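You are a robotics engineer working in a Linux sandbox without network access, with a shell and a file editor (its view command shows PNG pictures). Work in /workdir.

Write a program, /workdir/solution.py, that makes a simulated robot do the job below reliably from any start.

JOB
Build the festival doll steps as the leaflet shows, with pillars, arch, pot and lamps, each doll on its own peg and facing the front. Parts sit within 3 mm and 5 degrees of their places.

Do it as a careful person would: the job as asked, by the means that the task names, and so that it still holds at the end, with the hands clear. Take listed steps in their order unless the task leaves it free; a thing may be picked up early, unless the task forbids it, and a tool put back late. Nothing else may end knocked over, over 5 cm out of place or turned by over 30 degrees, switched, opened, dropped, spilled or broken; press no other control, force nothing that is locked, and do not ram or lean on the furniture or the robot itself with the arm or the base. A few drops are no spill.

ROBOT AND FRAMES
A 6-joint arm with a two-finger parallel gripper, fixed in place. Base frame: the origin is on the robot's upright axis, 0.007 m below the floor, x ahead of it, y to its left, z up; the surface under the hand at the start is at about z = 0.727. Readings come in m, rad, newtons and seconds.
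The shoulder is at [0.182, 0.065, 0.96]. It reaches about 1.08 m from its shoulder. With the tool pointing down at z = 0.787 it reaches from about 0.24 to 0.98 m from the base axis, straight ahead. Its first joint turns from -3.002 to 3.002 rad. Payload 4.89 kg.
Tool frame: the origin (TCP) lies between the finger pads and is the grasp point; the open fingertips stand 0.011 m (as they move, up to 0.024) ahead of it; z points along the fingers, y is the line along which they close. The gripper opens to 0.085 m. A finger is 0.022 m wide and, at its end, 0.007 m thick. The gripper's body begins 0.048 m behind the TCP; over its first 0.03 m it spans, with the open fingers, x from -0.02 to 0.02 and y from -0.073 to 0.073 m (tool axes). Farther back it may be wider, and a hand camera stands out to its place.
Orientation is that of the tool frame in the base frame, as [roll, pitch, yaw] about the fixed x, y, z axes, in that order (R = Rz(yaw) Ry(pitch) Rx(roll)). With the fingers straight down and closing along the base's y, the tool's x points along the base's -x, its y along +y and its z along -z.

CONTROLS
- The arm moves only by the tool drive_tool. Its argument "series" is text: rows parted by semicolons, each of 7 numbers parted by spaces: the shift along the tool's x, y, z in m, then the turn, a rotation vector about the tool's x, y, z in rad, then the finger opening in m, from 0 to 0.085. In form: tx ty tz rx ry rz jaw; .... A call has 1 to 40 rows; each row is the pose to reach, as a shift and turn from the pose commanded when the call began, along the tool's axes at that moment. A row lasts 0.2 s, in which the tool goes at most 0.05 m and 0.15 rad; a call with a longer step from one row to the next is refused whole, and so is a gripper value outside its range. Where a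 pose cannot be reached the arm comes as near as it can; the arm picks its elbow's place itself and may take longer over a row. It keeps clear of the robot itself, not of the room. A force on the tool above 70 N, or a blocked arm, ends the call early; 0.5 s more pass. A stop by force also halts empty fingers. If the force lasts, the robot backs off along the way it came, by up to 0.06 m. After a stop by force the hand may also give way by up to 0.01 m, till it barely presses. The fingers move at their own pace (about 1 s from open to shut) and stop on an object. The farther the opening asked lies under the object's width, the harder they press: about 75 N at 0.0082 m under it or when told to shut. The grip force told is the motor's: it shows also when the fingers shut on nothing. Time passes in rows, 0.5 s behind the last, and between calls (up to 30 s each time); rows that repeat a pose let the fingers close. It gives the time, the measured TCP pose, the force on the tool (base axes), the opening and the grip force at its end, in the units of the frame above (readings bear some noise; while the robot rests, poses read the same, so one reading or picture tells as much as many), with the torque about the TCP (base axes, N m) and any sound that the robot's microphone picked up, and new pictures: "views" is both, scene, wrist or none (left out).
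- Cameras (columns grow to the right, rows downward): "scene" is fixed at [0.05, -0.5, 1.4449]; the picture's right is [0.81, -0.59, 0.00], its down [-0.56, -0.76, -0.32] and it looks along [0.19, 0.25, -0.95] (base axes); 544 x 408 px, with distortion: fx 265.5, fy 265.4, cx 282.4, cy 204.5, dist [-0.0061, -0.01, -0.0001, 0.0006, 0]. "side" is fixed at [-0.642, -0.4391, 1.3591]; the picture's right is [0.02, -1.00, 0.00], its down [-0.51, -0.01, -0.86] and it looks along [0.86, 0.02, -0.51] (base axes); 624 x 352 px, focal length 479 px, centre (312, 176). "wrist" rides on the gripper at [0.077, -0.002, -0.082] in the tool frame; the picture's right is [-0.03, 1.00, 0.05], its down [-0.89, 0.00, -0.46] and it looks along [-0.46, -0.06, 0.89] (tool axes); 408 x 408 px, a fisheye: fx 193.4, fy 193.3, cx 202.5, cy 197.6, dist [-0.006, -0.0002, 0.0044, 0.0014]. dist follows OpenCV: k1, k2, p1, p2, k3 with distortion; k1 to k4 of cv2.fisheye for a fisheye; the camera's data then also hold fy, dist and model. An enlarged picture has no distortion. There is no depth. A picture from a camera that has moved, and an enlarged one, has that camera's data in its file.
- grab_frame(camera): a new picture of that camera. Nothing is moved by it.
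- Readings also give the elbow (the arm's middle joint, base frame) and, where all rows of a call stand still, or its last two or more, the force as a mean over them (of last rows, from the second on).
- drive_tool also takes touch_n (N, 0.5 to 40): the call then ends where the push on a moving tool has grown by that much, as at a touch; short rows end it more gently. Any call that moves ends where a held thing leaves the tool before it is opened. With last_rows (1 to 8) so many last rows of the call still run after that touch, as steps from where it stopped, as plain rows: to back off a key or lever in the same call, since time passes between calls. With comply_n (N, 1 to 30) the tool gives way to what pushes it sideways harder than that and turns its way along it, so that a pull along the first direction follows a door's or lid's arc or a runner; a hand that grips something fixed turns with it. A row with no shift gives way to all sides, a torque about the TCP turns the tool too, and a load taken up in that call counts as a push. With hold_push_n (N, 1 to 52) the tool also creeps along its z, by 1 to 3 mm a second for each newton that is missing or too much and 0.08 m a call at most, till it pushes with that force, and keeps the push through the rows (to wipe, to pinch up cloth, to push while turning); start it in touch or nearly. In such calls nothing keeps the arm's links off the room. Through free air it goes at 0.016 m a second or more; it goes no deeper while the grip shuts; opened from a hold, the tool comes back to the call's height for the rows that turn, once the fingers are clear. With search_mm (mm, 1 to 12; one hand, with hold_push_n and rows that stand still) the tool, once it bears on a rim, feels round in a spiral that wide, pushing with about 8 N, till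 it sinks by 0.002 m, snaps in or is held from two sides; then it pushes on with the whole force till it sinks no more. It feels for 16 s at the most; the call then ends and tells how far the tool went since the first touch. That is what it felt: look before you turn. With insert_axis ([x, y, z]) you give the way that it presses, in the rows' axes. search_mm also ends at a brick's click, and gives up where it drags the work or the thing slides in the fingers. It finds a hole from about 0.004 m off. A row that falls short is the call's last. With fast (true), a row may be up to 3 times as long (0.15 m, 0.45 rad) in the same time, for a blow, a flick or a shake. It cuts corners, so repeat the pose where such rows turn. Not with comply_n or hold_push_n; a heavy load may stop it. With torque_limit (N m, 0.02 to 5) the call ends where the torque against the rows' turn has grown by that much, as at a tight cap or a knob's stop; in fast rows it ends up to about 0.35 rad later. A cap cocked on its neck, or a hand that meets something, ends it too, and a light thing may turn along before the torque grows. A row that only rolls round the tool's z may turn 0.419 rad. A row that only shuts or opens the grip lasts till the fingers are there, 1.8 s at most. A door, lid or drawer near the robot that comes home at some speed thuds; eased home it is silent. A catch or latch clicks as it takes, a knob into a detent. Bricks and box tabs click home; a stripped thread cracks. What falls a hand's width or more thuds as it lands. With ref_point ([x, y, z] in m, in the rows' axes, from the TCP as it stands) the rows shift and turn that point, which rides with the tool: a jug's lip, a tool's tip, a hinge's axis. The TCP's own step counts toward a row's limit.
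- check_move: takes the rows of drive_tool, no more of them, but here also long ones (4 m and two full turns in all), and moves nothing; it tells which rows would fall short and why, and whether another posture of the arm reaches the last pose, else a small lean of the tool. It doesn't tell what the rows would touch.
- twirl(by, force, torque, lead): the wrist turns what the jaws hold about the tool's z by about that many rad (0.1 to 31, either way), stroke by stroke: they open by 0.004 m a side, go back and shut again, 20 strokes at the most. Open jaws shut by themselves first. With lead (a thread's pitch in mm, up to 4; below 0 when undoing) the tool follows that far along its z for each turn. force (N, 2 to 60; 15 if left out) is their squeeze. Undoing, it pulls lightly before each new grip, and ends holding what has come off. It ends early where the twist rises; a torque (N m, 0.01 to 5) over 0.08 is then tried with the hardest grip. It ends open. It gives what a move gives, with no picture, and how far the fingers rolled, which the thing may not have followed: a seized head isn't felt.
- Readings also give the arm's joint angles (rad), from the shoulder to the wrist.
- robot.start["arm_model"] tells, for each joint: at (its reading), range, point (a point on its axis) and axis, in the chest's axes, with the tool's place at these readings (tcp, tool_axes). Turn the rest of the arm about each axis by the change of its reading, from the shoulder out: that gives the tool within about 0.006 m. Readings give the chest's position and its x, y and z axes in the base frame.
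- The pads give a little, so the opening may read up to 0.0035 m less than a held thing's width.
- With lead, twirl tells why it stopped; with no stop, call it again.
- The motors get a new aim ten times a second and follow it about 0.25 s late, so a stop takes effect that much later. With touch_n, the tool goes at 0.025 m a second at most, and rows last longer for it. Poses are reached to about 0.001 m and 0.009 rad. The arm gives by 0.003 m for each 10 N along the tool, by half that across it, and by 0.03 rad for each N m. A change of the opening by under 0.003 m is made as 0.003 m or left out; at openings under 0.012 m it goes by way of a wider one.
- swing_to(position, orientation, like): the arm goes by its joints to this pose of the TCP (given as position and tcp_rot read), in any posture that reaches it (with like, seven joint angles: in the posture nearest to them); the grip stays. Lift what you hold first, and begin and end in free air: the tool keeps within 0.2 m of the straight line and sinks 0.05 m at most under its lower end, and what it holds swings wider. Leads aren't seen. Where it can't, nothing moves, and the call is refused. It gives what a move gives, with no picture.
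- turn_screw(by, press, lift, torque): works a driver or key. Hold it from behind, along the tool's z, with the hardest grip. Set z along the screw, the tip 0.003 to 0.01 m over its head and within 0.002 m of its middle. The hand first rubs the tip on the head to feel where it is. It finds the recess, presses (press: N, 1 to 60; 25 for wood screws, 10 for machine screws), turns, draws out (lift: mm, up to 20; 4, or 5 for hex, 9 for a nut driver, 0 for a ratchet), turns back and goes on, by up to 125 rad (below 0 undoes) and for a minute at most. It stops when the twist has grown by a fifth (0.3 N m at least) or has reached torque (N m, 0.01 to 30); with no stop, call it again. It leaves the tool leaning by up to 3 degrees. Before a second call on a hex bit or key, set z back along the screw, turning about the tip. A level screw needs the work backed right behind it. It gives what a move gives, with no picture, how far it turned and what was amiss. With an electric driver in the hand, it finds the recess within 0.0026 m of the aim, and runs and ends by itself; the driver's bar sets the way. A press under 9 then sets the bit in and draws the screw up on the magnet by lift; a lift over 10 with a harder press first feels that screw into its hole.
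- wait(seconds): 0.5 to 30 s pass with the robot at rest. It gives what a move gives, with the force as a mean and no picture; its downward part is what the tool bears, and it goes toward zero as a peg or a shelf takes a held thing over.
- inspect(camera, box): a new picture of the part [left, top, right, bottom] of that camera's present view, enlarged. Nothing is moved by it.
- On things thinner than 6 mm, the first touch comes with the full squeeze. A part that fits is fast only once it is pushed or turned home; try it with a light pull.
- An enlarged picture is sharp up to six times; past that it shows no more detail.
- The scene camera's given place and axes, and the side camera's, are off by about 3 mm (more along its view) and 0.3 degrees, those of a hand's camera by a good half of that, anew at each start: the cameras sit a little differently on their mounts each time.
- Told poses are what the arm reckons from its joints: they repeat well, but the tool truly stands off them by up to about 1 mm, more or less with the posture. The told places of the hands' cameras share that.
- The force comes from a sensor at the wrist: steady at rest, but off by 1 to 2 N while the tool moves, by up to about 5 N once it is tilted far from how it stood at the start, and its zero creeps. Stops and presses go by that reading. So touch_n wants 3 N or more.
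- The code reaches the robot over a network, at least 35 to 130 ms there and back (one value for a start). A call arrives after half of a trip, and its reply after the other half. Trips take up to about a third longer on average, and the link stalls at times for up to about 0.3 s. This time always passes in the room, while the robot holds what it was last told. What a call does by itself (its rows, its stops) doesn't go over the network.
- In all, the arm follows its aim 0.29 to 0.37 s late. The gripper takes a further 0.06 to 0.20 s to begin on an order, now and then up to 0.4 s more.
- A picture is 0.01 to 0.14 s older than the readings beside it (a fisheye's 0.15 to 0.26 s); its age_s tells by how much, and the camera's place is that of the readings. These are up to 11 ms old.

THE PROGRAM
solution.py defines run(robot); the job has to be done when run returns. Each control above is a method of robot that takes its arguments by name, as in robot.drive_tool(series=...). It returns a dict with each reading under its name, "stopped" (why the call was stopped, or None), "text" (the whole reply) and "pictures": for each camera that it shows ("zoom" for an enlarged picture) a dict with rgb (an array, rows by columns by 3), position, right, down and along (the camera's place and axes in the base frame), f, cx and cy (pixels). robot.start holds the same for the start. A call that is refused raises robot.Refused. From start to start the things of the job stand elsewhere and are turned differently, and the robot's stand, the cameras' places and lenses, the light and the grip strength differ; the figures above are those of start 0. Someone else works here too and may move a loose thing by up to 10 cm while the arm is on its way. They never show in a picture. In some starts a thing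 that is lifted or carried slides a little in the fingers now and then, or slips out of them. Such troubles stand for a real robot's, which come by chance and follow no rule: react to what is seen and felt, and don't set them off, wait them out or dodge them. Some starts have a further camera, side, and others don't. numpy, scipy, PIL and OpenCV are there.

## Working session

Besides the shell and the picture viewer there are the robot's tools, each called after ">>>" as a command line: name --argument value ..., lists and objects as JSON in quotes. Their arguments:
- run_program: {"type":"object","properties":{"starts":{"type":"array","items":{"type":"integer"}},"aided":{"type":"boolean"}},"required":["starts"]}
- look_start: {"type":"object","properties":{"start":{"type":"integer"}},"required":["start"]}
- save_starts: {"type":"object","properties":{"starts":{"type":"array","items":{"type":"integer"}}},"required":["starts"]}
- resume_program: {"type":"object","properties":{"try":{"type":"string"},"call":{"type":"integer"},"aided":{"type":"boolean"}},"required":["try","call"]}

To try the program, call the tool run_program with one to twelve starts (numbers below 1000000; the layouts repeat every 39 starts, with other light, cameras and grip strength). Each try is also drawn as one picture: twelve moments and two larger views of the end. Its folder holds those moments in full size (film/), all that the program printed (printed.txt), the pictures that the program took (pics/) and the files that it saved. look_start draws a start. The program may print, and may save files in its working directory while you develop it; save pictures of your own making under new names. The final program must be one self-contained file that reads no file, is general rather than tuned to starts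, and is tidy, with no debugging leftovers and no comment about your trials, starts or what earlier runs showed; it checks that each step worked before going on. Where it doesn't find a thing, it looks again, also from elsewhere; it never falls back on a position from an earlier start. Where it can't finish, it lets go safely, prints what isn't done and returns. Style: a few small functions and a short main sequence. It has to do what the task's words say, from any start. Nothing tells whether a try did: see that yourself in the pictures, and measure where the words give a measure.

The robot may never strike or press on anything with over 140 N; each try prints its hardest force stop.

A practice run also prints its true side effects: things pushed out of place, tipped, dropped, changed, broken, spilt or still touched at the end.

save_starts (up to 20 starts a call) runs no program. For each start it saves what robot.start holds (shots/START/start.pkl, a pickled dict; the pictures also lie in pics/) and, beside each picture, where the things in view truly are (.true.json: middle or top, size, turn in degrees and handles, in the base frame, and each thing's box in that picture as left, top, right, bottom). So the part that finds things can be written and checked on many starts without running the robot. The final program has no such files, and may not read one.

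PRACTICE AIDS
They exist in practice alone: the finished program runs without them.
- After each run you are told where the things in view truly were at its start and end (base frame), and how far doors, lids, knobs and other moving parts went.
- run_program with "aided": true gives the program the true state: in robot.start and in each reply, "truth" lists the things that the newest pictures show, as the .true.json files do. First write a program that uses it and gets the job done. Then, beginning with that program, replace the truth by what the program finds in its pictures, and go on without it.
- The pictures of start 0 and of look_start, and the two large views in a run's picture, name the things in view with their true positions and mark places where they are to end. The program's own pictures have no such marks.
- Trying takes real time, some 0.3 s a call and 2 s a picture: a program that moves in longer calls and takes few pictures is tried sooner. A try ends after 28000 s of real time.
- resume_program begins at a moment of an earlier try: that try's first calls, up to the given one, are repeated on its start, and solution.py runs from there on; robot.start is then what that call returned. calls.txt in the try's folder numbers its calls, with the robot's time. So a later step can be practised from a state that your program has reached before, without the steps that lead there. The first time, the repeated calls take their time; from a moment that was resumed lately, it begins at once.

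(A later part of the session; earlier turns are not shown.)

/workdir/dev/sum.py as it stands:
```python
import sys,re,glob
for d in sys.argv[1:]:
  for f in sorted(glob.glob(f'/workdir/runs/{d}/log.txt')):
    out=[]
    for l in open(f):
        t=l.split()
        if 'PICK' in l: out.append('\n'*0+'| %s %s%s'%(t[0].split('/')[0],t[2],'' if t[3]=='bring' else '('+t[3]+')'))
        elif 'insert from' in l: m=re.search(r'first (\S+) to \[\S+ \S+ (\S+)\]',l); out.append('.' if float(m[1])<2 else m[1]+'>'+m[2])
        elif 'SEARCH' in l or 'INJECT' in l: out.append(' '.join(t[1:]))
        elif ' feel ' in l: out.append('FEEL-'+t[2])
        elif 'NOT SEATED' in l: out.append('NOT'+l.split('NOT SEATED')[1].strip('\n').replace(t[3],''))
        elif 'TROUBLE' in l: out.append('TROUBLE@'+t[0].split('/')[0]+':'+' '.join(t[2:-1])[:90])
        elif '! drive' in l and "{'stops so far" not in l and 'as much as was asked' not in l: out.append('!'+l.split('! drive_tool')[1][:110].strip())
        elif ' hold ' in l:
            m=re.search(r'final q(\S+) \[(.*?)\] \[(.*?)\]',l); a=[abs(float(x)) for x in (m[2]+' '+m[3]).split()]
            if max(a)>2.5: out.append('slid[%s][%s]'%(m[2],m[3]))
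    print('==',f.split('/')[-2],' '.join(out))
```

>>> run_program --starts '[141,160,162,167,176,177]' --aided true

```text
start 141: the program ran to its end; ended at 1224 s after 820 calls; force stops 0; side effects: none; picture: runs/032_start141/film.png
truly, at the start (base frame, m): doll steps plinth middle [0.326, -0.295, 0.733], turned -141.0 degrees; white stepped side middle [0.472, -0.211, 0.794], turned 52.0 degrees; white stepped side middle [0.502, -0.172, 0.794], turned 52.0 degrees; red tread middle [0.038, -0.439, 0.737], turned 54.0 degrees; red tread middle [0.097, -0.464, 0.737], turned 53.0 degrees; red tread middle [0.162, -0.511, 0.737], turned 52.0 degrees; gold pillar middle [0.356, -0.114, 0.768], turned 164.0 degrees; gold pillar middle [0.361, -0.051, 0.768], turned 163.0 degrees; green arch middle [0.237, -0.576, 0.743], turned 52.0 degrees; white doll middle [0.493, -0.115, 0.744], turned 116.0 degrees; orange doll middle [0.408, 0.021, 0.747], turned 46.0 degrees; purple doll middle [0.534, -0.004, 0.744], turned -141.0 degrees; blue doll middle [0.588, -0.189, 0.75], turned 16.0 degrees; pink doll middle [0.432, 0.091, 0.748], turned -140.0 degrees; yellow doll middle [0.536, -0.046, 0.75], turned 32.0 degrees; red doll middle [0.445, -0.093, 0.754], turned 59.0 degrees
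truly, at the end (base frame, m): doll steps plinth middle [0.326, -0.295, 0.733], turned -141.0 degrees; white stepped side middle [0.264, -0.367, 0.8], turned -141.0 degrees; white stepped side middle [0.409, -0.25, 0.8], turned -141.0 degrees; red tread middle [0.336, -0.307, 0.816], turned 39.0 degrees; red tread middle [0.367, -0.346, 0.855], turned 39.0 degrees; red tread middle [0.306, -0.27, 0.776], turned 39.0 degrees; gold pillar middle [0.294, -0.405, 0.903], turned 130.0 degrees; gold pillar middle [0.44, -0.287, 0.903], turned 150.0 degrees; green arch middle [0.367, -0.346, 0.965], turned 39.0 degrees; white doll middle [0.347, -0.237, 0.801], turned -142.0 degrees; orange doll middle [0.306, -0.27, 0.804], turned -141.0 degrees; purple doll middle [0.263, -0.305, 0.801], turned -141.0 degrees; blue doll middle [0.378, -0.273, 0.846], turned -141.0 degrees; pink doll middle [0.336, -0.307, 0.845], turned -141.0 degrees; yellow doll middle [0.294, -0.341, 0.846], turned -140.0 degrees; red doll middle [0.409, -0.311, 0.889], turned -142.0 degrees
The doll steps are built.
real 1424 s, cpu 118 s, 194 views

start 160: the program ran to its end; ended at 1222 s after 770 calls; force stops 0; side effects: none; picture: runs/032_start160/film.png
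truly, at the start (base frame, m): doll steps plinth middle [0.478, 0.021, 0.751], turned -109.0 degrees; white stepped side middle [0.531, 0.169, 0.811], turned 86.0 degrees; white stepped side middle [0.535, 0.217, 0.811], turned 86.0 degrees; red tread middle [0.307, -0.23, 0.754], turned 86.0 degrees; red tread middle [0.379, -0.248, 0.754], turned 86.0 degrees; red tread middle [0.445, -0.248, 0.754], turned -92.0 degrees; gold pillar middle [0.375, 0.199, 0.785], turned -19.0 degrees; gold pillar middle [0.344, 0.218, 0.785], turned -64.0 degrees; green arch middle [0.536, -0.249, 0.76], turned 71.0 degrees; white doll middle [0.576, 0.326, 0.762], turned 118.0 degrees; orange doll middle [0.338, 0.324, 0.765], turned 29.0 degrees; purple doll middle [0.432, 0.367, 0.762], turned 75.0 degrees; blue doll middle [0.354, 0.387, 0.767], turned -33.0 degrees; pink doll middle [0.523, 0.274, 0.766], turned 51.0 degrees; yellow doll middle [0.579, 0.262, 0.767], turned 176.0 degrees; red doll middle [0.486, 0.338, 0.771], turned -68.0 degrees
truly, at the end (base frame, m): doll steps plinth middle [0.478, 0.021, 0.751], turned -109.0 degrees; white stepped side middle [0.464, -0.071, 0.817], turned -109.0 degrees; white stepped side middle [0.524, 0.103, 0.817], turned -109.0 degrees; red tread middle [0.449, 0.031, 0.793], turned -109.0 degrees; red tread middle [0.54, -0.001, 0.871], turned -109.0 degrees; red tread middle [0.494, 0.015, 0.832], turned 71.0 degrees; gold pillar middle [0.57, 0.087, 0.919], turned -34.0 degrees; gold pillar middle [0.511, -0.087, 0.919], turned -109.0 degrees; green arch middle [0.541, -0.001, 0.979], turned -109.0 degrees; white doll middle [0.467, 0.082, 0.818], turned -108.0 degrees; orange doll middle [0.449, 0.031, 0.821], turned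 -108.0 degrees; purple doll middle [0.431, -0.019, 0.818], turned -109.0 degrees; blue doll middle [0.511, 0.066, 0.862], turned -109.0 degrees; pink doll middle [0.494, 0.015, 0.861], turned -108.0 degrees; yellow doll middle [0.477, -0.035, 0.862], turned -109.0 degrees; red doll middle [0.557, 0.049, 0.904], turned -109.0 degrees
The doll steps are built.
real 1413 s, cpu 115 s, 185 views

start 162: the program ran to its end; ended at 917 s after 574 calls; force stops 0; side effects: golu pot on the floor; golu arch was dropped, not set down; picture: runs/032_start162/film.png
truly, at the start (base frame, m): doll steps plinth middle [0.354, -0.387, 0.739], turned -137.0 degrees; white stepped side middle [0.508, -0.299, 0.799], turned 39.0 degrees; white stepped side middle [0.545, -0.268, 0.799], turned 39.0 degrees; red tread middle [0.048, -0.392, 0.742], turned 47.0 degrees; red tread middle [0.102, -0.456, 0.742], turned 55.0 degrees; red tread middle [0.144, -0.546, 0.742], turned 47.0 degrees; gold pillar middle [0.38, -0.174, 0.773], turned 40.0 degrees; gold pillar middle [0.434, -0.116, 0.773], turned -119.0 degrees; green arch middle [0.184, -0.618, 0.748], turned 57.0 degrees; white doll middle [0.654, -0.141, 0.75], turned -24.0 degrees; orange doll middle [0.489, -0.059, 0.753], turned -25.0 degrees; purple doll middle [0.65, -0.232, 0.75], turned -85.0 degrees; blue doll middle [0.517, -0.133, 0.755], turned -32.0 degrees; pink doll middle [0.525, 0.001, 0.754], turned -59.0 degrees; yellow doll middle [0.617, -0.168, 0.755], turned -49.0 degrees; red doll middle [0.475, -0.125, 0.759], turned -157.0 degrees
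truly, at the end (base frame, m): doll steps plinth middle [0.354, -0.387, 0.739], turned -137.0 degrees; white stepped side middle [0.298, -0.462, 0.804], turned -137.0 degrees; white stepped side middle [0.433, -0.337, 0.804], turned -137.0 degrees; red tread middle [0.333, -0.363, 0.781], turned 43.0 degrees; red tread middle [0.366, -0.399, 0.82], turned 43.0 degrees; red tread middle [0.398, -0.434, 0.859], turned 43.0 degrees; gold pillar middle [0.331, -0.497, 0.907], turned 12.0 degrees; gold pillar middle [0.465, -0.372, 0.907], turned -135.0 degrees; green arch middle [0.468, -0.516, 0.739], turned 53.0 degrees; white doll middle [0.654, -0.141, 0.75], turned -24.0 degrees; orange doll middle [0.489, -0.059, 0.753], turned -25.0 degrees; purple doll middle [0.65, -0.232, 0.75], turned -85.0 degrees; blue doll middle [0.517, -0.133, 0.755], turned -32.0 degrees; pink doll middle [0.525, 0.001, 0.754], turned -59.0 degrees; yellow doll middle [0.617, -0.168, 0.755], turned -49.0 degrees; red doll middle [0.437, -0.399, 0.892], turned -137.0 degrees
Trying again: the part slipped out of the fingers
Trying again: the part slipped out of the fingers
Trying again: there is no room to take the arch
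Trying again: there is no room to take the arch
Not finished: there is no room to take the arch. Not in place: arch, lamp, lamp, blue, yellow, pink, orange, white, purple
real 1198 s, cpu 118 s, 140 views

start 167: the program ran to its end; ended at 1190 s after 783 calls; force stops 0; side effects: none; picture: runs/032_start167/film.png
truly, at the start (base frame, m): doll steps plinth middle [0.458, -0.344, 0.735], turned -139.0 degrees; white stepped side middle [0.597, -0.277, 0.797], turned 44.0 degrees; white stepped side middle [0.633, -0.243, 0.797], turned 44.0 degrees; red tread middle [0.113, -0.428, 0.739], turned -149.0 degrees; red tread middle [0.186, -0.482, 0.739], turned 38.0 degrees; red tread middle [0.243, -0.537, 0.739], turned -133.0 degrees; gold pillar middle [0.502, -0.148, 0.77], turned 126.0 degrees; gold pillar middle [0.497, -0.095, 0.77], turned 162.0 degrees; green arch middle [0.31, -0.612, 0.745], turned 35.0 degrees; white doll middle [0.634, -0.07, 0.746], turned 119.0 degrees; orange doll middle [0.543, -0.05, 0.749], turned 115.0 degrees; purple doll middle [0.639, -0.194, 0.746], turned -28.0 degrees; blue doll middle [0.719, -0.238, 0.752], turned 138.0 degrees; pink doll middle [0.579, -0.028, 0.75], turned 109.0 degrees; yellow doll middle [0.733, -0.098, 0.752], turned 93.0 degrees; red doll middle [0.602, -0.125, 0.756], turned 110.0 degrees
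truly, at the end (base frame, m): doll steps plinth middle [0.458, -0.344, 0.735], turned -139.0 degrees; white stepped side middle [0.398, -0.42, 0.803], turned -139.0 degrees; white stepped side middle [0.541, -0.295, 0.803], turned -139.0 degrees; red tread middle [0.437, -0.32, 0.779], turned -139.0 degrees; red tread middle [0.502, -0.395, 0.859], turned 41.0 degrees; red tread middle [0.47, -0.357, 0.819], turned -139.0 degrees; gold pillar middle [0.43, -0.458, 0.908], turned 92.0 degrees; gold pillar middle [0.574, -0.334, 0.908], turned 138.0 degrees; green arch middle [0.501, -0.396, 0.97], turned 41.0 degrees; white doll middle [0.478, -0.284, 0.804], turned -138.0 degrees; orange doll middle [0.438, -0.32, 0.807], turned -139.0 degrees; purple doll middle [0.396, -0.356, 0.804], turned -139.0 degrees; blue doll middle [0.511, -0.321, 0.849], turned -138.0 degrees; pink doll middle [0.469, -0.358, 0.848], turned -140.0 degrees; yellow doll middle [0.427, -0.393, 0.849], turned -138.0 degrees; red doll middle [0.544, -0.36, 0.893], turned -139.0 degrees
Trying again: the part slipped out of the fingers
The doll steps are built.
real 1439 s, cpu 122 s, 190 views

start 176: the program ran to its end; ended at 1132 s after 722 calls; force stops 0; side effects: none; picture: runs/032_start176/film.png
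truly, at the start (base frame, m): doll steps plinth middle [0.323, -0.445, 0.742], turned -147.0 degrees; white stepped side middle [0.488, -0.363, 0.802], turned 40.0 degrees; white stepped side middle [0.525, -0.332, 0.802], turned 40.0 degrees; red tread middle [0.031, -0.471, 0.746], turned 41.0 degrees; red tread middle [0.083, -0.539, 0.746], turned 40.0 degrees; red tread middle [0.112, -0.608, 0.746], turned -148.0 degrees; gold pillar middle [0.387, -0.226, 0.777], turned 66.0 degrees; gold pillar middle [0.415, -0.2, 0.777], turned 91.0 degrees; green arch middle [0.184, -0.674, 0.752], turned -175.0 degrees; white doll middle [0.563, -0.125, 0.754], turned 7.0 degrees; orange doll middle [0.531, -0.081, 0.756], turned -108.0 degrees; purple doll middle [0.467, -0.104, 0.754], turned 40.0 degrees; blue doll middle [0.573, -0.241, 0.759], turned -163.0 degrees; pink doll middle [0.631, -0.312, 0.757], turned -62.0 degrees; yellow doll middle [0.519, -0.191, 0.759], turned 159.0 degrees; red doll middle [0.611, -0.228, 0.763], turned 136.0 degrees
truly, at the end (base frame, m): doll steps plinth middle [0.323, -0.445, 0.742], turned -147.0 degrees; white stepped side middle [0.409, -0.409, 0.808], turned -147.0 degrees; white stepped side middle [0.255, -0.509, 0.808], turned -147.0 degrees; red tread middle [0.306, -0.419, 0.785], turned 33.0 degrees; red tread middle [0.358, -0.499, 0.862], turned 33.0 degrees; red tread middle [0.331, -0.459, 0.823], turned -147.0 degrees; gold pillar middle [0.435, -0.45, 0.91], turned 89.0 degrees; gold pillar middle [0.281, -0.549, 0.91], turned 63.0 degrees; green arch middle [0.358, -0.5, 0.97], turned -147.0 degrees; white doll middle [0.351, -0.39, 0.809], turned -147.0 degrees; orange doll middle [0.306, -0.419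, 0.812], turned -147.0 degrees; purple doll middle [0.261, -0.448, 0.809], turned -146.0 degrees; blue doll middle [0.375, -0.431, 0.853], turned -147.0 degrees; pink doll middle [0.331, -0.46, 0.852], turned -148.0 degrees; yellow doll middle [0.287, -0.488, 0.853], turned -147.0 degrees; red doll middle [0.402, -0.47, 0.895], turned -148.0 degrees
The doll steps are built.
real 1334 s, cpu 111 s, 177 views

start 177: the program ran to its end; ended at 1379 s after 850 calls; force stops 0; side effects: none; picture: runs/032_start177/film.png
truly, at the start (base frame, m): doll steps plinth middle [0.432, -0.376, 0.741], turned -139.0 degrees; white stepped side middle [0.553, -0.298, 0.799], turned 47.0 degrees; white stepped side middle [0.586, -0.264, 0.799], turned 47.0 degrees; red tread middle [0.096, -0.48, 0.745], turned -115.0 degrees; red tread middle [0.199, -0.511, 0.745], turned 39.0 degrees; red tread middle [0.225, -0.588, 0.745], turned 34.0 degrees; gold pillar middle [0.45, -0.187, 0.774], turned -42.0 degrees; gold pillar middle [0.438, -0.123, 0.774], turned 47.0 degrees; green arch middle [0.271, -0.663, 0.751], turned -123.0 degrees; white doll middle [0.587, -0.212, 0.752], turned 20.0 degrees; orange doll middle [0.557, -0.033, 0.755], turned 18.0 degrees; purple doll middle [0.51, -0.047, 0.752], turned 19.0 degrees; blue doll middle [0.522, -0.166, 0.757], turned -26.0 degrees; pink doll middle [0.486, -0.079, 0.756], turned -96.0 degrees; yellow doll middle [0.578, -0.101, 0.757], turned -54.0 degrees; red doll middle [0.638, -0.186, 0.761], turned -65.0 degrees
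truly, at the end (base frame, m): doll steps plinth middle [0.432, -0.376, 0.741], turned -139.0 degrees; white stepped side middle [0.375, -0.446, 0.805], turned -139.0 degrees; white stepped side middle [0.51, -0.331, 0.805], turned -139.0 degrees; red tread middle [0.473, -0.424, 0.857], turned -140.0 degrees; red tread middle [0.443, -0.388, 0.82], turned -140.0 degrees; red tread middle [0.412, -0.352, 0.782], turned 41.0 degrees; gold pillar middle [0.405, -0.482, 0.904], turned -70.0 degrees; gold pillar middle [0.541, -0.366, 0.904], turned 29.0 degrees; green arch middle [0.473, -0.424, 0.962], turned -140.0 degrees; white doll middle [0.451, -0.318, 0.806], turned -139.0 degrees; orange doll middle [0.412, -0.351, 0.809], turned -140.0 degrees; purple doll middle [0.373, -0.386, 0.806], turned -140.0 degrees; blue doll middle [0.482, -0.355, 0.849], turned -140.0 degrees; pink doll middle [0.443, -0.388, 0.848], turned -139.0 degrees; yellow doll middle [0.403, -0.422, 0.849], turned -140.0 degrees; red doll middle [0.512, -0.391, 0.89], turned -139.0 degrees
Trying again: the part slipped out of the fingers
Trying again: the tread is not where it was
Trying again: the part slipped out of the fingers
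The doll steps are built.
real 1560 s, cpu 152 s, 211 views
```

```bash
cd /workdir; python3 dev/sum.py '032*' | cut -c1-1500; grep -B6 -A3 "TROUBLE the part slipped" runs/032_start162/log.txt runs/032_start167/log.txt runs/032_start177/log.txt | cut -d/ -f2- | cut -c10-260
```

```text
== 032_start141 | 64 side . | 94 side . | 127 tread . | 158 tread . | 188 tread . | 220 pot . | 255 red . | 287 green . | 318 pillar . | 351 pillar . | 382 arch . | 416 pink . | 466 blue(turn_aside) FEEL-set_down | 488 blue . | 521 yellow . | 552 white . | 586 purple . | 619 orange . | 651 lamp . | 703 lamp(turn_aside) FEEL-set_down | 726 lamp .
== 032_start160 | 64 side . | 96 side 10.2>0.1 | 127 tread . | 160 tread . | 194 tread . | 227 pot . | 260 red . | 290 green . | 322 pillar . | 353 pillar . | 383 arch . | 432 pink(turn_aside) FEEL-set_down | 455 pink . | 485 blue . | 515 yellow . | 545 white . | 576 purple . | 609 orange . | 644 lamp . | 674 lamp .
== 032_start162 | 64 side . | 95 side . | 127 tread . | 157 tread !{'stopped': 'stopped in row 9: the held thing left the tool; the commanded pose is now the measured one', 'st TROUBLE@166:the part slipped out of the fingers SEARCH [45] tread[0.229 -0.438 0.784] tilt 18 m1.54 | 202 tread . | 235 tread . | 265 pot . | 297 red . | 327 green . | 359 pillar 2.2>2.0 | 391 pillar . | 421 arch 13.2>8.7 8.9>8.6 slid[-1.9 -0.3 4.6][0.7 -2.8 -0.0] 3.9>3.5 3.2>3.1 NOT  [1.7 -1.2 3.6] tilt 3.1 turn 0.0 | 475 arch !{'stopped': 'stopped in row 7: the held thing left the tool; the commanded pose is now the measured one', 'st TROUBLE@482:the part slipped out of the fingers !{'heard': 'thud, thud, thud'} !{'heard': 'thud'} SEARCH [116] arch? SEARCH [121] arch[0.468 -0.516 0.739] tilt 0 m1.75 TROUBLE@532:there is no room to take the arch TROUBLE@551:there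 is no room to take the arch TROUBLE@570:there is no room to take the arch
== 032_start167 | 64 side . | 97 side . | 130 tread . | 162 tread . | 193 tread . | 224 pot . | 256 red . | 290 green . | 320 pillar . | 351 pillar . | 384 arch . | 414 pink slid[0.6 -0.0 3.0][0.2 -0.4 -0.1] . | 446 blue !{'stopped': 'stopped in row 12: the held thing left the tool; the commanded pose is now the measured one', 'h TROUBLE@456:the part slipped out of the fingers SEARCH [109] blue[0.601 -0.292 0.764] tilt 0 m2.36 | 492 blue . | 522 yellow . | 554 white . | 589 purple . | 622 orange . | 656 lamp . | 688 lamp .
== 032_start176 | 64 side . | 95 side . | 126 tread . | 158 tread . | 189 tread . | 220 pot . | 251 red . | 282 green . | 314 pillar . | 345 pillar . | 375 arch . | 408 pink . | 440 blue . | 471 yellow . | 502 white . | 534 purple . | 565 orange . | 596 lamp . | 626 lamp .
== 032_start177 | 64 side . | 96 side . | 127 tread . | 157 tread !{'stopped': 'stopped in row 7: the held thing left the tool; the commanded pose is now the measured one', 'st TROUBLE@166:the part slipped out of the fingers SEARCH [45] tread[0.260 -0.482 0.765] tilt 16 m1.59 | 202 tread TROUBLE@208:the tread is not where it was SEARCH [57] tread[0.289 -0.559 0.745] tilt 6 m1.60 | 244 tread slid[-0.1 0.3 2.6][0.2 -0.1 -0.1] . | 274 tread . | 305 pot . | 335 red . | 368 green . | 398 pillar . | 429 pillar . | 461 arch . | 492 pink . | 523 blue . | 556 yellow . | 588 white . | 618 purple . | 649 orange !{'stopped': 'stopped in row 8: the held thing left the tool; the commanded pose is now the measured one', 'st TROUBLE@656:the part slipped out of the fingers SEARCH [159] orange[0.556 -0.032 0.757] tilt 1 m2.67 | 693 orange . | 723 lamp . | 754 lamp .
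162/log.txt-152/259   fit examine tread [42] q0.84 [0.3 -0.0 0.9][-3.5 -0.6 0.2]
162/log.txt-155/261   fit examine tread [42, 43] q0.83 [-0.1 0.0 -0.0][-0.2 -0.0 -0.0]
162/log.txt-157/261 PICK tread bring yaw -180 lean -0 [0 -0 17] room 2.3
162/log.txt-160/266   fit pick tread [44] q0.79 [0.4 0.6 0.0][0.0 -0.0 -0.0]
162/log.txt-164/278   width 48.2
162/log.txt-166/280   ! drive_tool {'stopped': 'stopped in row 9: the held thing left the tool; the commanded pose is now the measured one', 'stopped in row 9': 'the held thing left the tool; the commanded pose is now the measured one'}
162/log.txt:166/280 TROUBLE the part slipped out of the fingers drive<go<travel<insert<bring
162/log.txt-185/304 SEARCH [45] tread[0.229 -0.438 0.784] tilt 18 m1.54
162/log.txt-194/330   fit follow_plinth plinth [50, 51, 52] q0.70 [-0.1 -0.1 0.0][0.0 0.0 -0.0]
162/log.txt-197/333   fit examine tread [53] q0.74 [0.3 0.0 -0.0][1.1 0.3 -0.1]

162/log.txt-470/764   fit examine arch [113] q0.79 [0.5 -0.8 -0.2][1.5 0.5 -0.1]
162/log.txt-473/768   fit examine arch [113, 114] q0.83 [-0.7 0.1 0.8][0.2 0.2 -0.0]
162/log.txt-473/768 NOT SEATED arch [1.7 -1.2 3.6] tilt 3.1 turn 0.0
162/log.txt-475/768 PICK arch bring yaw -180 lean -0 [0 -0 40] room 30.0
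162/log.txt-478/771   fit pick arch [115] q0.78 [0.1 0.1 0.0][0.0 0.0 0.0]
162/log.txt-482/780   ! drive_tool {'stopped': 'stopped in row 7: the held thing left the tool; the commanded pose is now the measured one', 'stopped in row 7': 'the held thing left the tool; the commanded pose is now the measured one'}
162/log.txt:482/780 TROUBLE the part slipped out of the fingers drive<go<pick<pick<bring
162/log.txt-494/797   ! drive_tool {'heard': 'thud, thud, thud'}
162/log.txt-497/800   ! drive_tool {'heard': 'thud'}
162/log.txt-501/804 SEARCH [116] arch?

167/log.txt-444/704   fit examine blue [106, 107] q0.90 [-0.0 -0.0 -0.1][0.0 -0.0 -0.0]
167/log.txt-444/704   facing blue q0.82 d0.5 yaw 137.7
167/log.txt-446/704 PICK blue bring yaw 0 lean 25 [6 0 42] room 15.1
167/log.txt-449/707   fit pick blue [108] q0.84 [0.2 0.1 0.0][-0.0 0.0 0.0]
167/log.txt-454/720   width 24.1
167/log.txt-456/723   ! drive_tool {'stopped': 'stopped in row 12: the held thing left the tool; the commanded pose is now the measured one', 'heard': 'thud', 'stopped in row 12': 'the held thing left the tool; the commanded pose is now the measured o
167/log.txt:456/723 TROUBLE the part slipped out of the fingers drive<go<travel<insert<bring
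167/log.txt-475/748 SEARCH [109] blue[0.601 -0.292 0.764] tilt 0 m2.36
167/log.txt-484/771   fit follow_plinth plinth [114, 115, 116] q0.89 [0.3 -0.1 0.0][0.0 0.0 -0.0]
167/log.txt-487/775   fit examine blue [117] q0.91 [0.1 -0.0 -1.1][-0.4 -0.2 0.0]

177/log.txt-152/266   fit examine tread [42] q0.81 [-0.2 0.1 0.2][-3.3 0.1 0.0]
177/log.txt-155/270   fit examine tread [42, 43] q0.79 [0.1 0.1 -0.2][0.3 -0.1 -0.1]
177/log.txt-157/270 PICK tread bring yaw -180 lean -0 [0 -0 17] room 3.9
177/log.txt-160/278   fit pick tread [44] q0.87 [0.3 0.1 0.0][-0.0 -0.0 -0.0]
177/log.txt-164/290   width 48.0
177/log.txt-166/292   ! drive_tool {'stopped': 'stopped in row 7: the held thing left the tool; the commanded pose is now the measured one', 'stopped in row 7': 'the held thing left the tool; the commanded pose is now the measured one'}
177/log.txt:166/292 TROUBLE the part slipped out of the fingers drive<go<travel<insert<bring
177/log.txt-185/316 SEARCH [45] tread[0.260 -0.482 0.765] tilt 16 m1.59
177/log.txt-194/343   fit follow_plinth plinth [50, 51, 52] q0.79 [-0.1 -0.5 0.0][0.0 0.0 0.0]
177/log.txt-197/347   fit examine tread [53] q0.82 [-0.1 -0.0 0.8][-6.8 0.2 -0.1]

177/log.txt-644/1078   facing orange q0.91 d-118.7 yaw 19.3
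177/log.txt-647/1083   fit examine orange [156, 157] q0.90 [0.2 0.2 -0.2][0.0 -0.1 0.0]
177/log.txt-647/1083   facing orange q0.87 d-1.2 yaw 18.0
177/log.txt-649/1083 PICK orange bring yaw 0 lean 15 [4 0 42] room 16.2
177/log.txt-652/1087   fit pick orange [158] q0.67 [-0.6 -0.0 0.0][-0.0 -0.0 -0.0]
177/log.txt-656/1098   ! drive_tool {'stopped': 'stopped in row 8: the held thing left the tool; the commanded pose is now the measured one', 'stopped in row 8': 'the held thing left the tool; the commanded pose is now the measured one'}
177/log.txt:656/1098 TROUBLE the part slipped out of the fingers drive<go<pick<pick<bring
177/log.txt-676/1129 SEARCH [159] orange[0.556 -0.032 0.757] tilt 1 m2.67
177/log.txt-685/1153   fit follow_plinth plinth [164, 165, 166] q0.83 [0.1 -0.0 0.0][0.0 0.0 -0.0]
177/log.txt-688/1158   fit examine orange [167] q0.90 [-0.6 0.8 -0.9][0.2 0.9 0.0]
```

View /workdir/runs/032_start162/film.png

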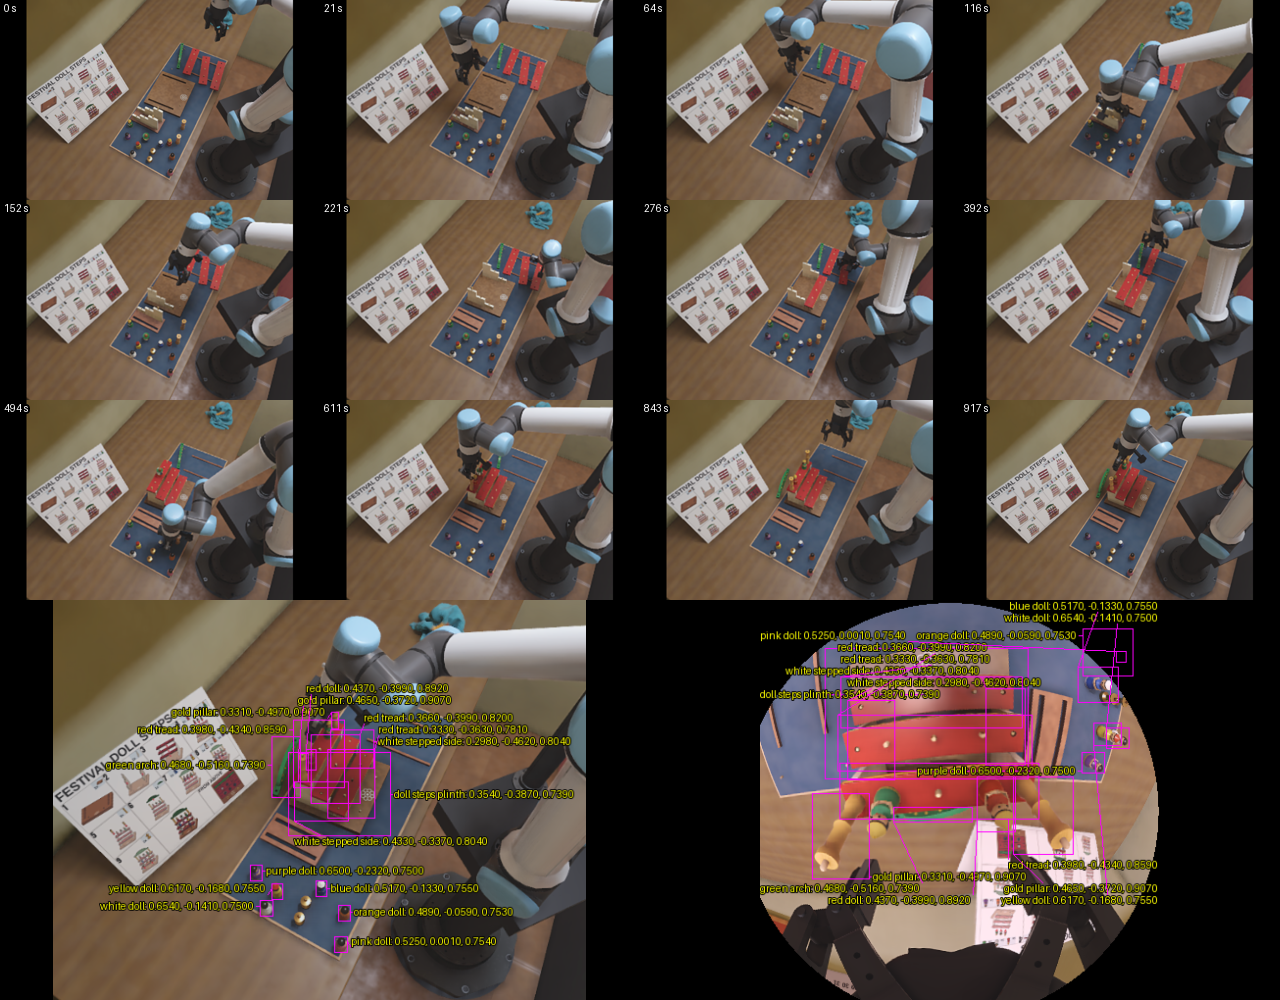

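```bash
cd /workdir && awk -F/ '$1>=262 && $1<=296 || $1>=355 && $1<=483' runs/032_start162/log.txt | cut -c1-170; cat dev/show.py
```

```text
263/436   fit examine pot [67, 68] q0.91 [0.0 0.1 0.2][0.0 0.1 0.0]
265/436 PICK pot bring yaw -20 lean -0 [0 0 37] room 11.0
268/440   fit pick pot [69] q0.86 [-0.1 0.0 -0.0][-0.0 0.0 -0.0]
274/454   width 31.7
277/458   hold pot [70] q0 0.82 qz 0.82 qf 0.81 final q0.82 [0.3 -0.2 0.0] [0.1 0.2 -0.0]
277/458   fit insert tread [70] q0.75 [-0.2 0.0 0.0][-0.0 -0.0 0.1]
280/465   insert from [0.4 -0.1 11.9][-0.1 -0.1 -0.1] first 0.4 to [0.0 -0.0 0.4] F [-0.6 -0.6 0.2]
281/465   hold pot [71] q0 0.88 qz 0.88 qf 0.88 final q0.88 [0.1 0.3 -0.0] [0.1 0.2 -0.0]
286/472   fit examine pot [72] q0.93 [0.1 -0.1 -0.2][0.1 0.1 -0.0]
289/476   fit examine pot [72, 73] q0.91 [0.2 0.0 0.1][0.1 0.1 -0.0]
289/476 SEATED pot [0.3 -0.4 0.3] tilt 0.2 turn -0.1
292/480   fit examine red [74] q0.87 [0.1 0.1 -0.2][0.1 -0.1 0.0]
292/480   facing red q0.80 d72.5 yaw -157.5
295/483   fit examine red [74, 75] q0.86 [0.1 0.0 -0.1][0.1 -0.0 -0.0]
295/483   facing red q0.80 d0.5 yaw -157.0
357/576   fit examine pillar [88, 89] q0.94 [0.5 0.5 1.0][-0.2 0.2 -0.0]
359/576 PICK pillar bring yaw -10 lean -0 [0 0 84] room 28.8
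362/581   fit pick pillar [90] q0.71 [-0.3 0.8 -0.0][0.0 -0.0 -0.0]
366/590   width 21.2
369/594   hold pillar [91] q0 0.83 qz 0.85 qf 0.87 final q0.83 [0.3 0.1 -0.0] [0.1 -0.0 -0.0]
369/594   fit insert side [91] q0.84 [-0.5 -0.1 0.0][0.0 -0.0 0.1]
374/607   insert from [-0.2 0.2 21.5][-0.1 -0.1 -0.1] first 2.2 to [-0.1 0.8 2.0] F [0.3 0.2 2.8]
375/607   hold pillar [92] q0 0.88 qz 0.88 qf 0.90 final q0.88 [0.5 -0.4 -0.0] [-0.0 0.4 -0.0]
380/615   fit examine pillar [93] q0.90 [-0.1 0.0 -1.1][-0.2 0.3 0.0]
383/618   fit examine pillar [93, 94] q0.88 [0.3 -0.1 0.5][0.0 0.1 -0.0]
383/618 SEATED pillar [0.7 1.0 1.4] tilt 0.1 turn -0.1
386/621   fit examine pillar [95] q0.94 [-0.1 0.1 -0.1][-0.1 0.0 0.0]
389/626   fit examine pillar [95, 96] q0.94 [0.1 -0.0 -0.1][0.0 -0.0 0.0]
391/626 PICK pillar bring yaw -30 lean -0 [0 0 84] room 30.0
394/630   fit pick pillar [97] q0.81 [-0.2 -0.1 0.0][0.0 0.0 -0.0]
398/640   width 21.5
401/644   hold pillar [98] q0 0.84 qz 0.83 qf 0.85 final q0.84 [-0.4 -0.3 0.0] [0.2 0.2 -0.0]
401/644   fit insert side [98] q0.76 [-0.5 -0.5 -0.0][0.0 -0.0 0.1]
404/653   insert from [0.1 0.2 21.2][-0.1 0.0 0.1] first 0.2 to [-0.4 0.1 0.2] F [-0.2 -0.2 0.0]
405/653   hold pillar [99] q0 0.87 qz 0.87 qf 0.87 final q0.87 [0.5 0.4 -0.0] [-0.1 0.0 0.0]
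410/661   fit examine pillar [100] q0.85 [-0.0 -0.1 0.1][0.1 -0.1 0.0]
413/664   fit examine pillar [100, 101] q0.84 [0.1 -0.0 0.0][0.1 0.1 0.0]
413/664 SEATED pillar [-0.0 -0.6 0.4] tilt 0.0 turn 0.1
416/667   fit examine arch [102] q0.92 [0.1 -0.1 0.4][-0.6 0.1 0.0]
419/670   fit examine arch [102, 103] q0.91 [-0.1 0.1 0.0][0.2 -0.1 0.1]
421/670 PICK arch bring yaw -180 lean -0 [0 -0 40] room 15.3
424/674   fit pick arch [104] q0.75 [0.3 -0.3 -0.0][0.0 0.0 -0.1]
431/689   width 11.9
434/694   hold arch [105] q0 0.76 qz 0.76 qf 0.77 final q0.76 [0.4 0.4 0.0] [0.3 -0.0 0.1]
434/694   fit insert pillar [105] q0.00 [0.0 -0.0 0.0][0.0 0.0 -0.0]
434/694   fit insert pillar [105] q0.00 [0.0 -0.0 0.0][0.0 -0.0 -0.0]
441/714   insert from [0.7 0.2 13.2][0.1 -0.3 0.2] first 13.2 to [0.5 0.9 8.7] F [0.7 -0.9 -5.3]
442/714   hold arch [106] q0 0.65 qz 0.65 qf 0.72 final q0.65 [-0.2 0.6 0.0] [-0.6 -0.4 -0.1]
444/717   hold arch [107] q0 0.67 qz 0.74 qf 0.76 final q0.67 [0.4 -0.1 0.0] [-0.0 -0.1 0.1]
444/717   fit insert pillar [107] q0.00 [0.0 -0.0 0.0][0.0 0.0 -0.0]
444/717   fit insert pillar [107] q0.00 [0.0 -0.0 0.0][0.0 -0.0 -0.0]
450/731   insert from [-0.7 -0.6 11.8][-0.0 0.5 0.6] first 8.9 to [-1.0 1.0 8.6] F [0.2 0.2 3.3]
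451/731   hold arch [108] q0 0.57 qz 0.66 qf 0.74 final q0.74 [-1.9 -0.3 4.6] [0.7 -2.8 -0.0]
453/734   hold arch [109] q0 0.76 qz 0.76 qf 0.75 final q0.76 [0.2 -0.1 0.0] [-0.1 -0.0 -0.0]
453/734   fit insert pillar [109] q0.00 [0.0 -0.0 0.0][0.0 0.0 -0.0]
453/734   fit insert pillar [109] q0.00 [0.0 -0.0 0.0][0.0 -0.0 -0.0]
457/744   insert from [-1.3 0.2 12.0][-0.0 0.0 -0.0] first 3.9 to [-1.1 0.1 3.5] F [-0.7 0.0 5.3]
458/744   hold arch [110] q0 0.66 qz 0.65 qf 0.72 final q0.66 [1.2 0.2 0.1] [-0.2 1.3 -0.1]
460/747   hold arch [111] q0 0.74 qz 0.76 qf 0.76 final q0.74 [0.2 0.2 0.0] [0.2 0.8 -0.0]
460/747   fit insert pillar [111] q0.00 [0.0 -0.0 0.0][0.0 0.0 -0.0]
460/747   fit insert pillar [111] q0.00 [0.0 -0.0 0.0][0.0 -0.0 -0.0]
464/758   insert from [1.4 -1.4 11.6][-0.3 -0.0 0.1] first 3.2 to [2.6 -0.4 3.1] F [0.1 0.2 3.5]
465/758   hold arch [112] q0 0.70 qz 0.64 qf 0.73 final q0.70 [0.7 -0.1 0.0] [-0.2 1.3 0.2]
470/764   fit examine arch [113] q0.79 [0.5 -0.8 -0.2][1.5 0.5 -0.1]
473/768   fit examine arch [113, 114] q0.83 [-0.7 0.1 0.8][0.2 0.2 -0.0]
473/768 NOT SEATED arch [1.7 -1.2 3.6] tilt 3.1 turn 0.0
475/768 PICK arch bring yaw -180 lean -0 [0 -0 40] room 30.0
478/771   fit pick arch [115] q0.78 [0.1 0.1 0.0][0.0 0.0 0.0]
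482/780   ! drive_tool {'stopped': 'stopped in row 7: the held thing left the tool; the commanded pose is now the measured one', 'stopped in row 7': 'the held thing left 
482/780 TROUBLE the part slipped out of the fingers drive<go<pick<pick<bring
from dev.lib import *
def recs(run):
    f=open(glob.glob(f'/workdir/runs/{run}/rec.pkl')[0],'rb'); R={}
    while True:
        try: r=pickle.load(f)
        except EOFError: return R
        R[r['n']]=r
def rview(r):
    p=dict(r['p']); p['rgb']=cv2.imdecode(p['png'],1); return View(p,r['lens'],Body(hand_shape(round(r['w']/MM)),r['T']))
def rparts(r):
    return [Part(n,T,r['size']) for n,T,_ in r['parts']]
def rothers(r,P,*skip):
    return [b for b in [Body(RACK,r['rack'])]+P if b.T is not None and b not in skip]
if __name__=='__main__':
    R=recs(sys.argv[1]); ims=[]
    for a in sys.argv[2:]:
        n=int(a.rstrip('rn')); r=R[n]; v=rview(r); st=R.get(n+1,r) if a.endswith('n') else r
        im=draw(v,[] if a.endswith('r') else rothers(st,rparts(st)),1)
        cv2.putText(im,'%d %s'%(n,r['by']),(3,12),0,.4,(0,255,255)); ims.append(im)
    mont(ims,'/workdir/v/a.png',min(4,len(ims)))
```

```bash
cd /workdir && grep -E "SEATED|insert from" runs/032_start162/log.txt | head -18 | cut -c1-150; grep -h -A3 "hold arch" runs/032_start1[4-7][0167]/log.txt | grep -E "insert" | cut -c1-150; sed -n 432,445p runs/032_start162/calls.txt | cut -c1-220; python3 -m dev.show 032_start162 92 93 94 101 105 106 107 108 110 112 113r 114r
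```

```text
78/143   insert from [-0.1 0.7 16.1][0.1 0.2 -0.1] first -0.2 to [0.2 0.5 -0.2] F [1.2 -0.8 1.6]
87/152 SEATED side [0.1 0.4 -0.4] tilt 0.1 turn -0.0
109/190   insert from [0.5 -0.0 15.6][-0.0 -0.1 0.0] first 0.2 to [0.7 0.3 0.2] F [0.1 0.1 1.1]
118/200 SEATED side [-0.1 0.0 0.0] tilt 0.1 turn 0.1
140/244   insert from [-0.5 -0.3 12.6][0.2 -0.1 -0.2] first 0.4 to [-0.7 -0.6 0.4] F [-0.1 -0.2 0.7]
149/254 SEATED tread [-0.9 -0.7 0.6] tilt 0.3 turn -0.0
218/369   insert from [0.1 -0.4 12.5][0.2 0.1 -0.2] first 0.6 to [-0.0 -0.0 0.6] F [0.4 -0.1 1.0]
227/378 SEATED tread [-0.5 -0.6 0.6] tilt 0.4 turn -0.1
248/419   insert from [0.1 0.1 31.0][0.0 0.1 0.2] first 0.1 to [0.4 0.0 0.1] F [0.1 0.2 0.5]
257/429 SEATED tread [0.4 0.2 0.1] tilt 0.1 turn 0.1
280/465   insert from [0.4 -0.1 11.9][-0.1 -0.1 -0.1] first 0.4 to [0.0 -0.0 0.4] F [-0.6 -0.6 0.2]
289/476 SEATED pot [0.3 -0.4 0.3] tilt 0.2 turn -0.1
310/509   insert from [0.6 0.0 12.2][0.1 0.2 0.3] first 0.2 to [-0.1 -0.1 0.2] F [0.1 -0.7 -0.1]
319/520 SEATED red [-0.2 0.4 0.0] tilt 0.1 turn 0.0
342/558   insert from [0.2 0.3 11.2][0.1 -0.0 0.0] first -0.1 to [0.1 0.8 -0.1] F [0.2 0.1 0.6]
351/569 SEATED green [0.7 0.7 0.3] tilt 0.0 turn -1.0
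374/607   insert from [-0.2 0.2 21.5][-0.1 -0.1 -0.1] first 2.2 to [-0.1 0.8 2.0] F [0.3 0.2 2.8]
383/618 SEATED pillar [0.7 1.0 1.4] tilt 0.1 turn -0.1
394/625   fit insert pillar [94] q0.00 [-0.0 0.0 0.0][0.0 -0.0 -0.0]
394/625   fit insert pillar [94] q0.00 [-0.0 -0.0 0.0][0.0 -0.0 0.0]
399/635   insert from [-0.0 -0.6 12.0][0.0 -0.2 -0.1] first -0.3 to [-0.3 -0.4 -0.3] F [0.4 -0.5 1.3]
394/662   fit insert pillar [94] q0.00 [0.0 -0.0 0.0][0.0 0.0 -0.0]
394/662   fit insert pillar [94] q0.00 [0.0 0.0 0.0][-0.0 -0.0 0.0]
399/672   insert from [-0.0 0.3 11.8][0.2 -0.0 -0.0] first -0.3 to [-0.3 0.5 -0.3] F [0.7 0.0 1.2]
394/631   fit insert pillar [95] q0.00 [-0.0 -0.0 0.0][-0.0 0.0 -0.0]
394/631   fit insert pillar [95] q0.00 [0.0 0.0 -0.0][0.0 -0.0 -0.0]
397/638   insert from [0.1 -0.3 12.5][0.0 0.0 0.1] first -0.4 to [0.1 -0.2 -0.4] F [0.0 -0.6 1.6]
387/631   fit insert pillar [94] q0.00 [-0.0 -0.0 0.0][-0.0 0.0 0.0]
387/631   fit insert pillar [94] q0.00 [-0.0 0.0 0.0][-0.0 -0.0 0.0]
391/641   insert from [-0.2 -0.3 12.0][-0.2 0.3 0.2] first -0.5 to [0.3 0.2 -0.5] F [0.5 0.1 1.1]
472/793   fit insert pillar [117] q0.00 [-0.0 -0.0 0.0][0.0 -0.0 0.0]
472/793   fit insert pillar [117] q0.00 [0.0 0.0 0.0][0.0 0.0 0.0]
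475/801   insert from [0.1 0.1 11.9][0.2 0.0 -0.1] first 0.0 to [0.0 0.1 0.0] F [-0.1 0.0 1.4]
432 689.6 s check_move
433 693.9 s drive_tool
434 694.0 s inspect
435 696.5 s drive_tool
436 697.8 s drive_tool
437 699.0 s drive_tool
438 700.3 s drive_tool
439 701.7 s drive_tool
440 709.0 s drive_tool
441 714.5 s drive_tool
442 714.5 s inspect
443 717.0 s drive_tool
444 717.1 s inspect
445 719.6 s drive_tool
```

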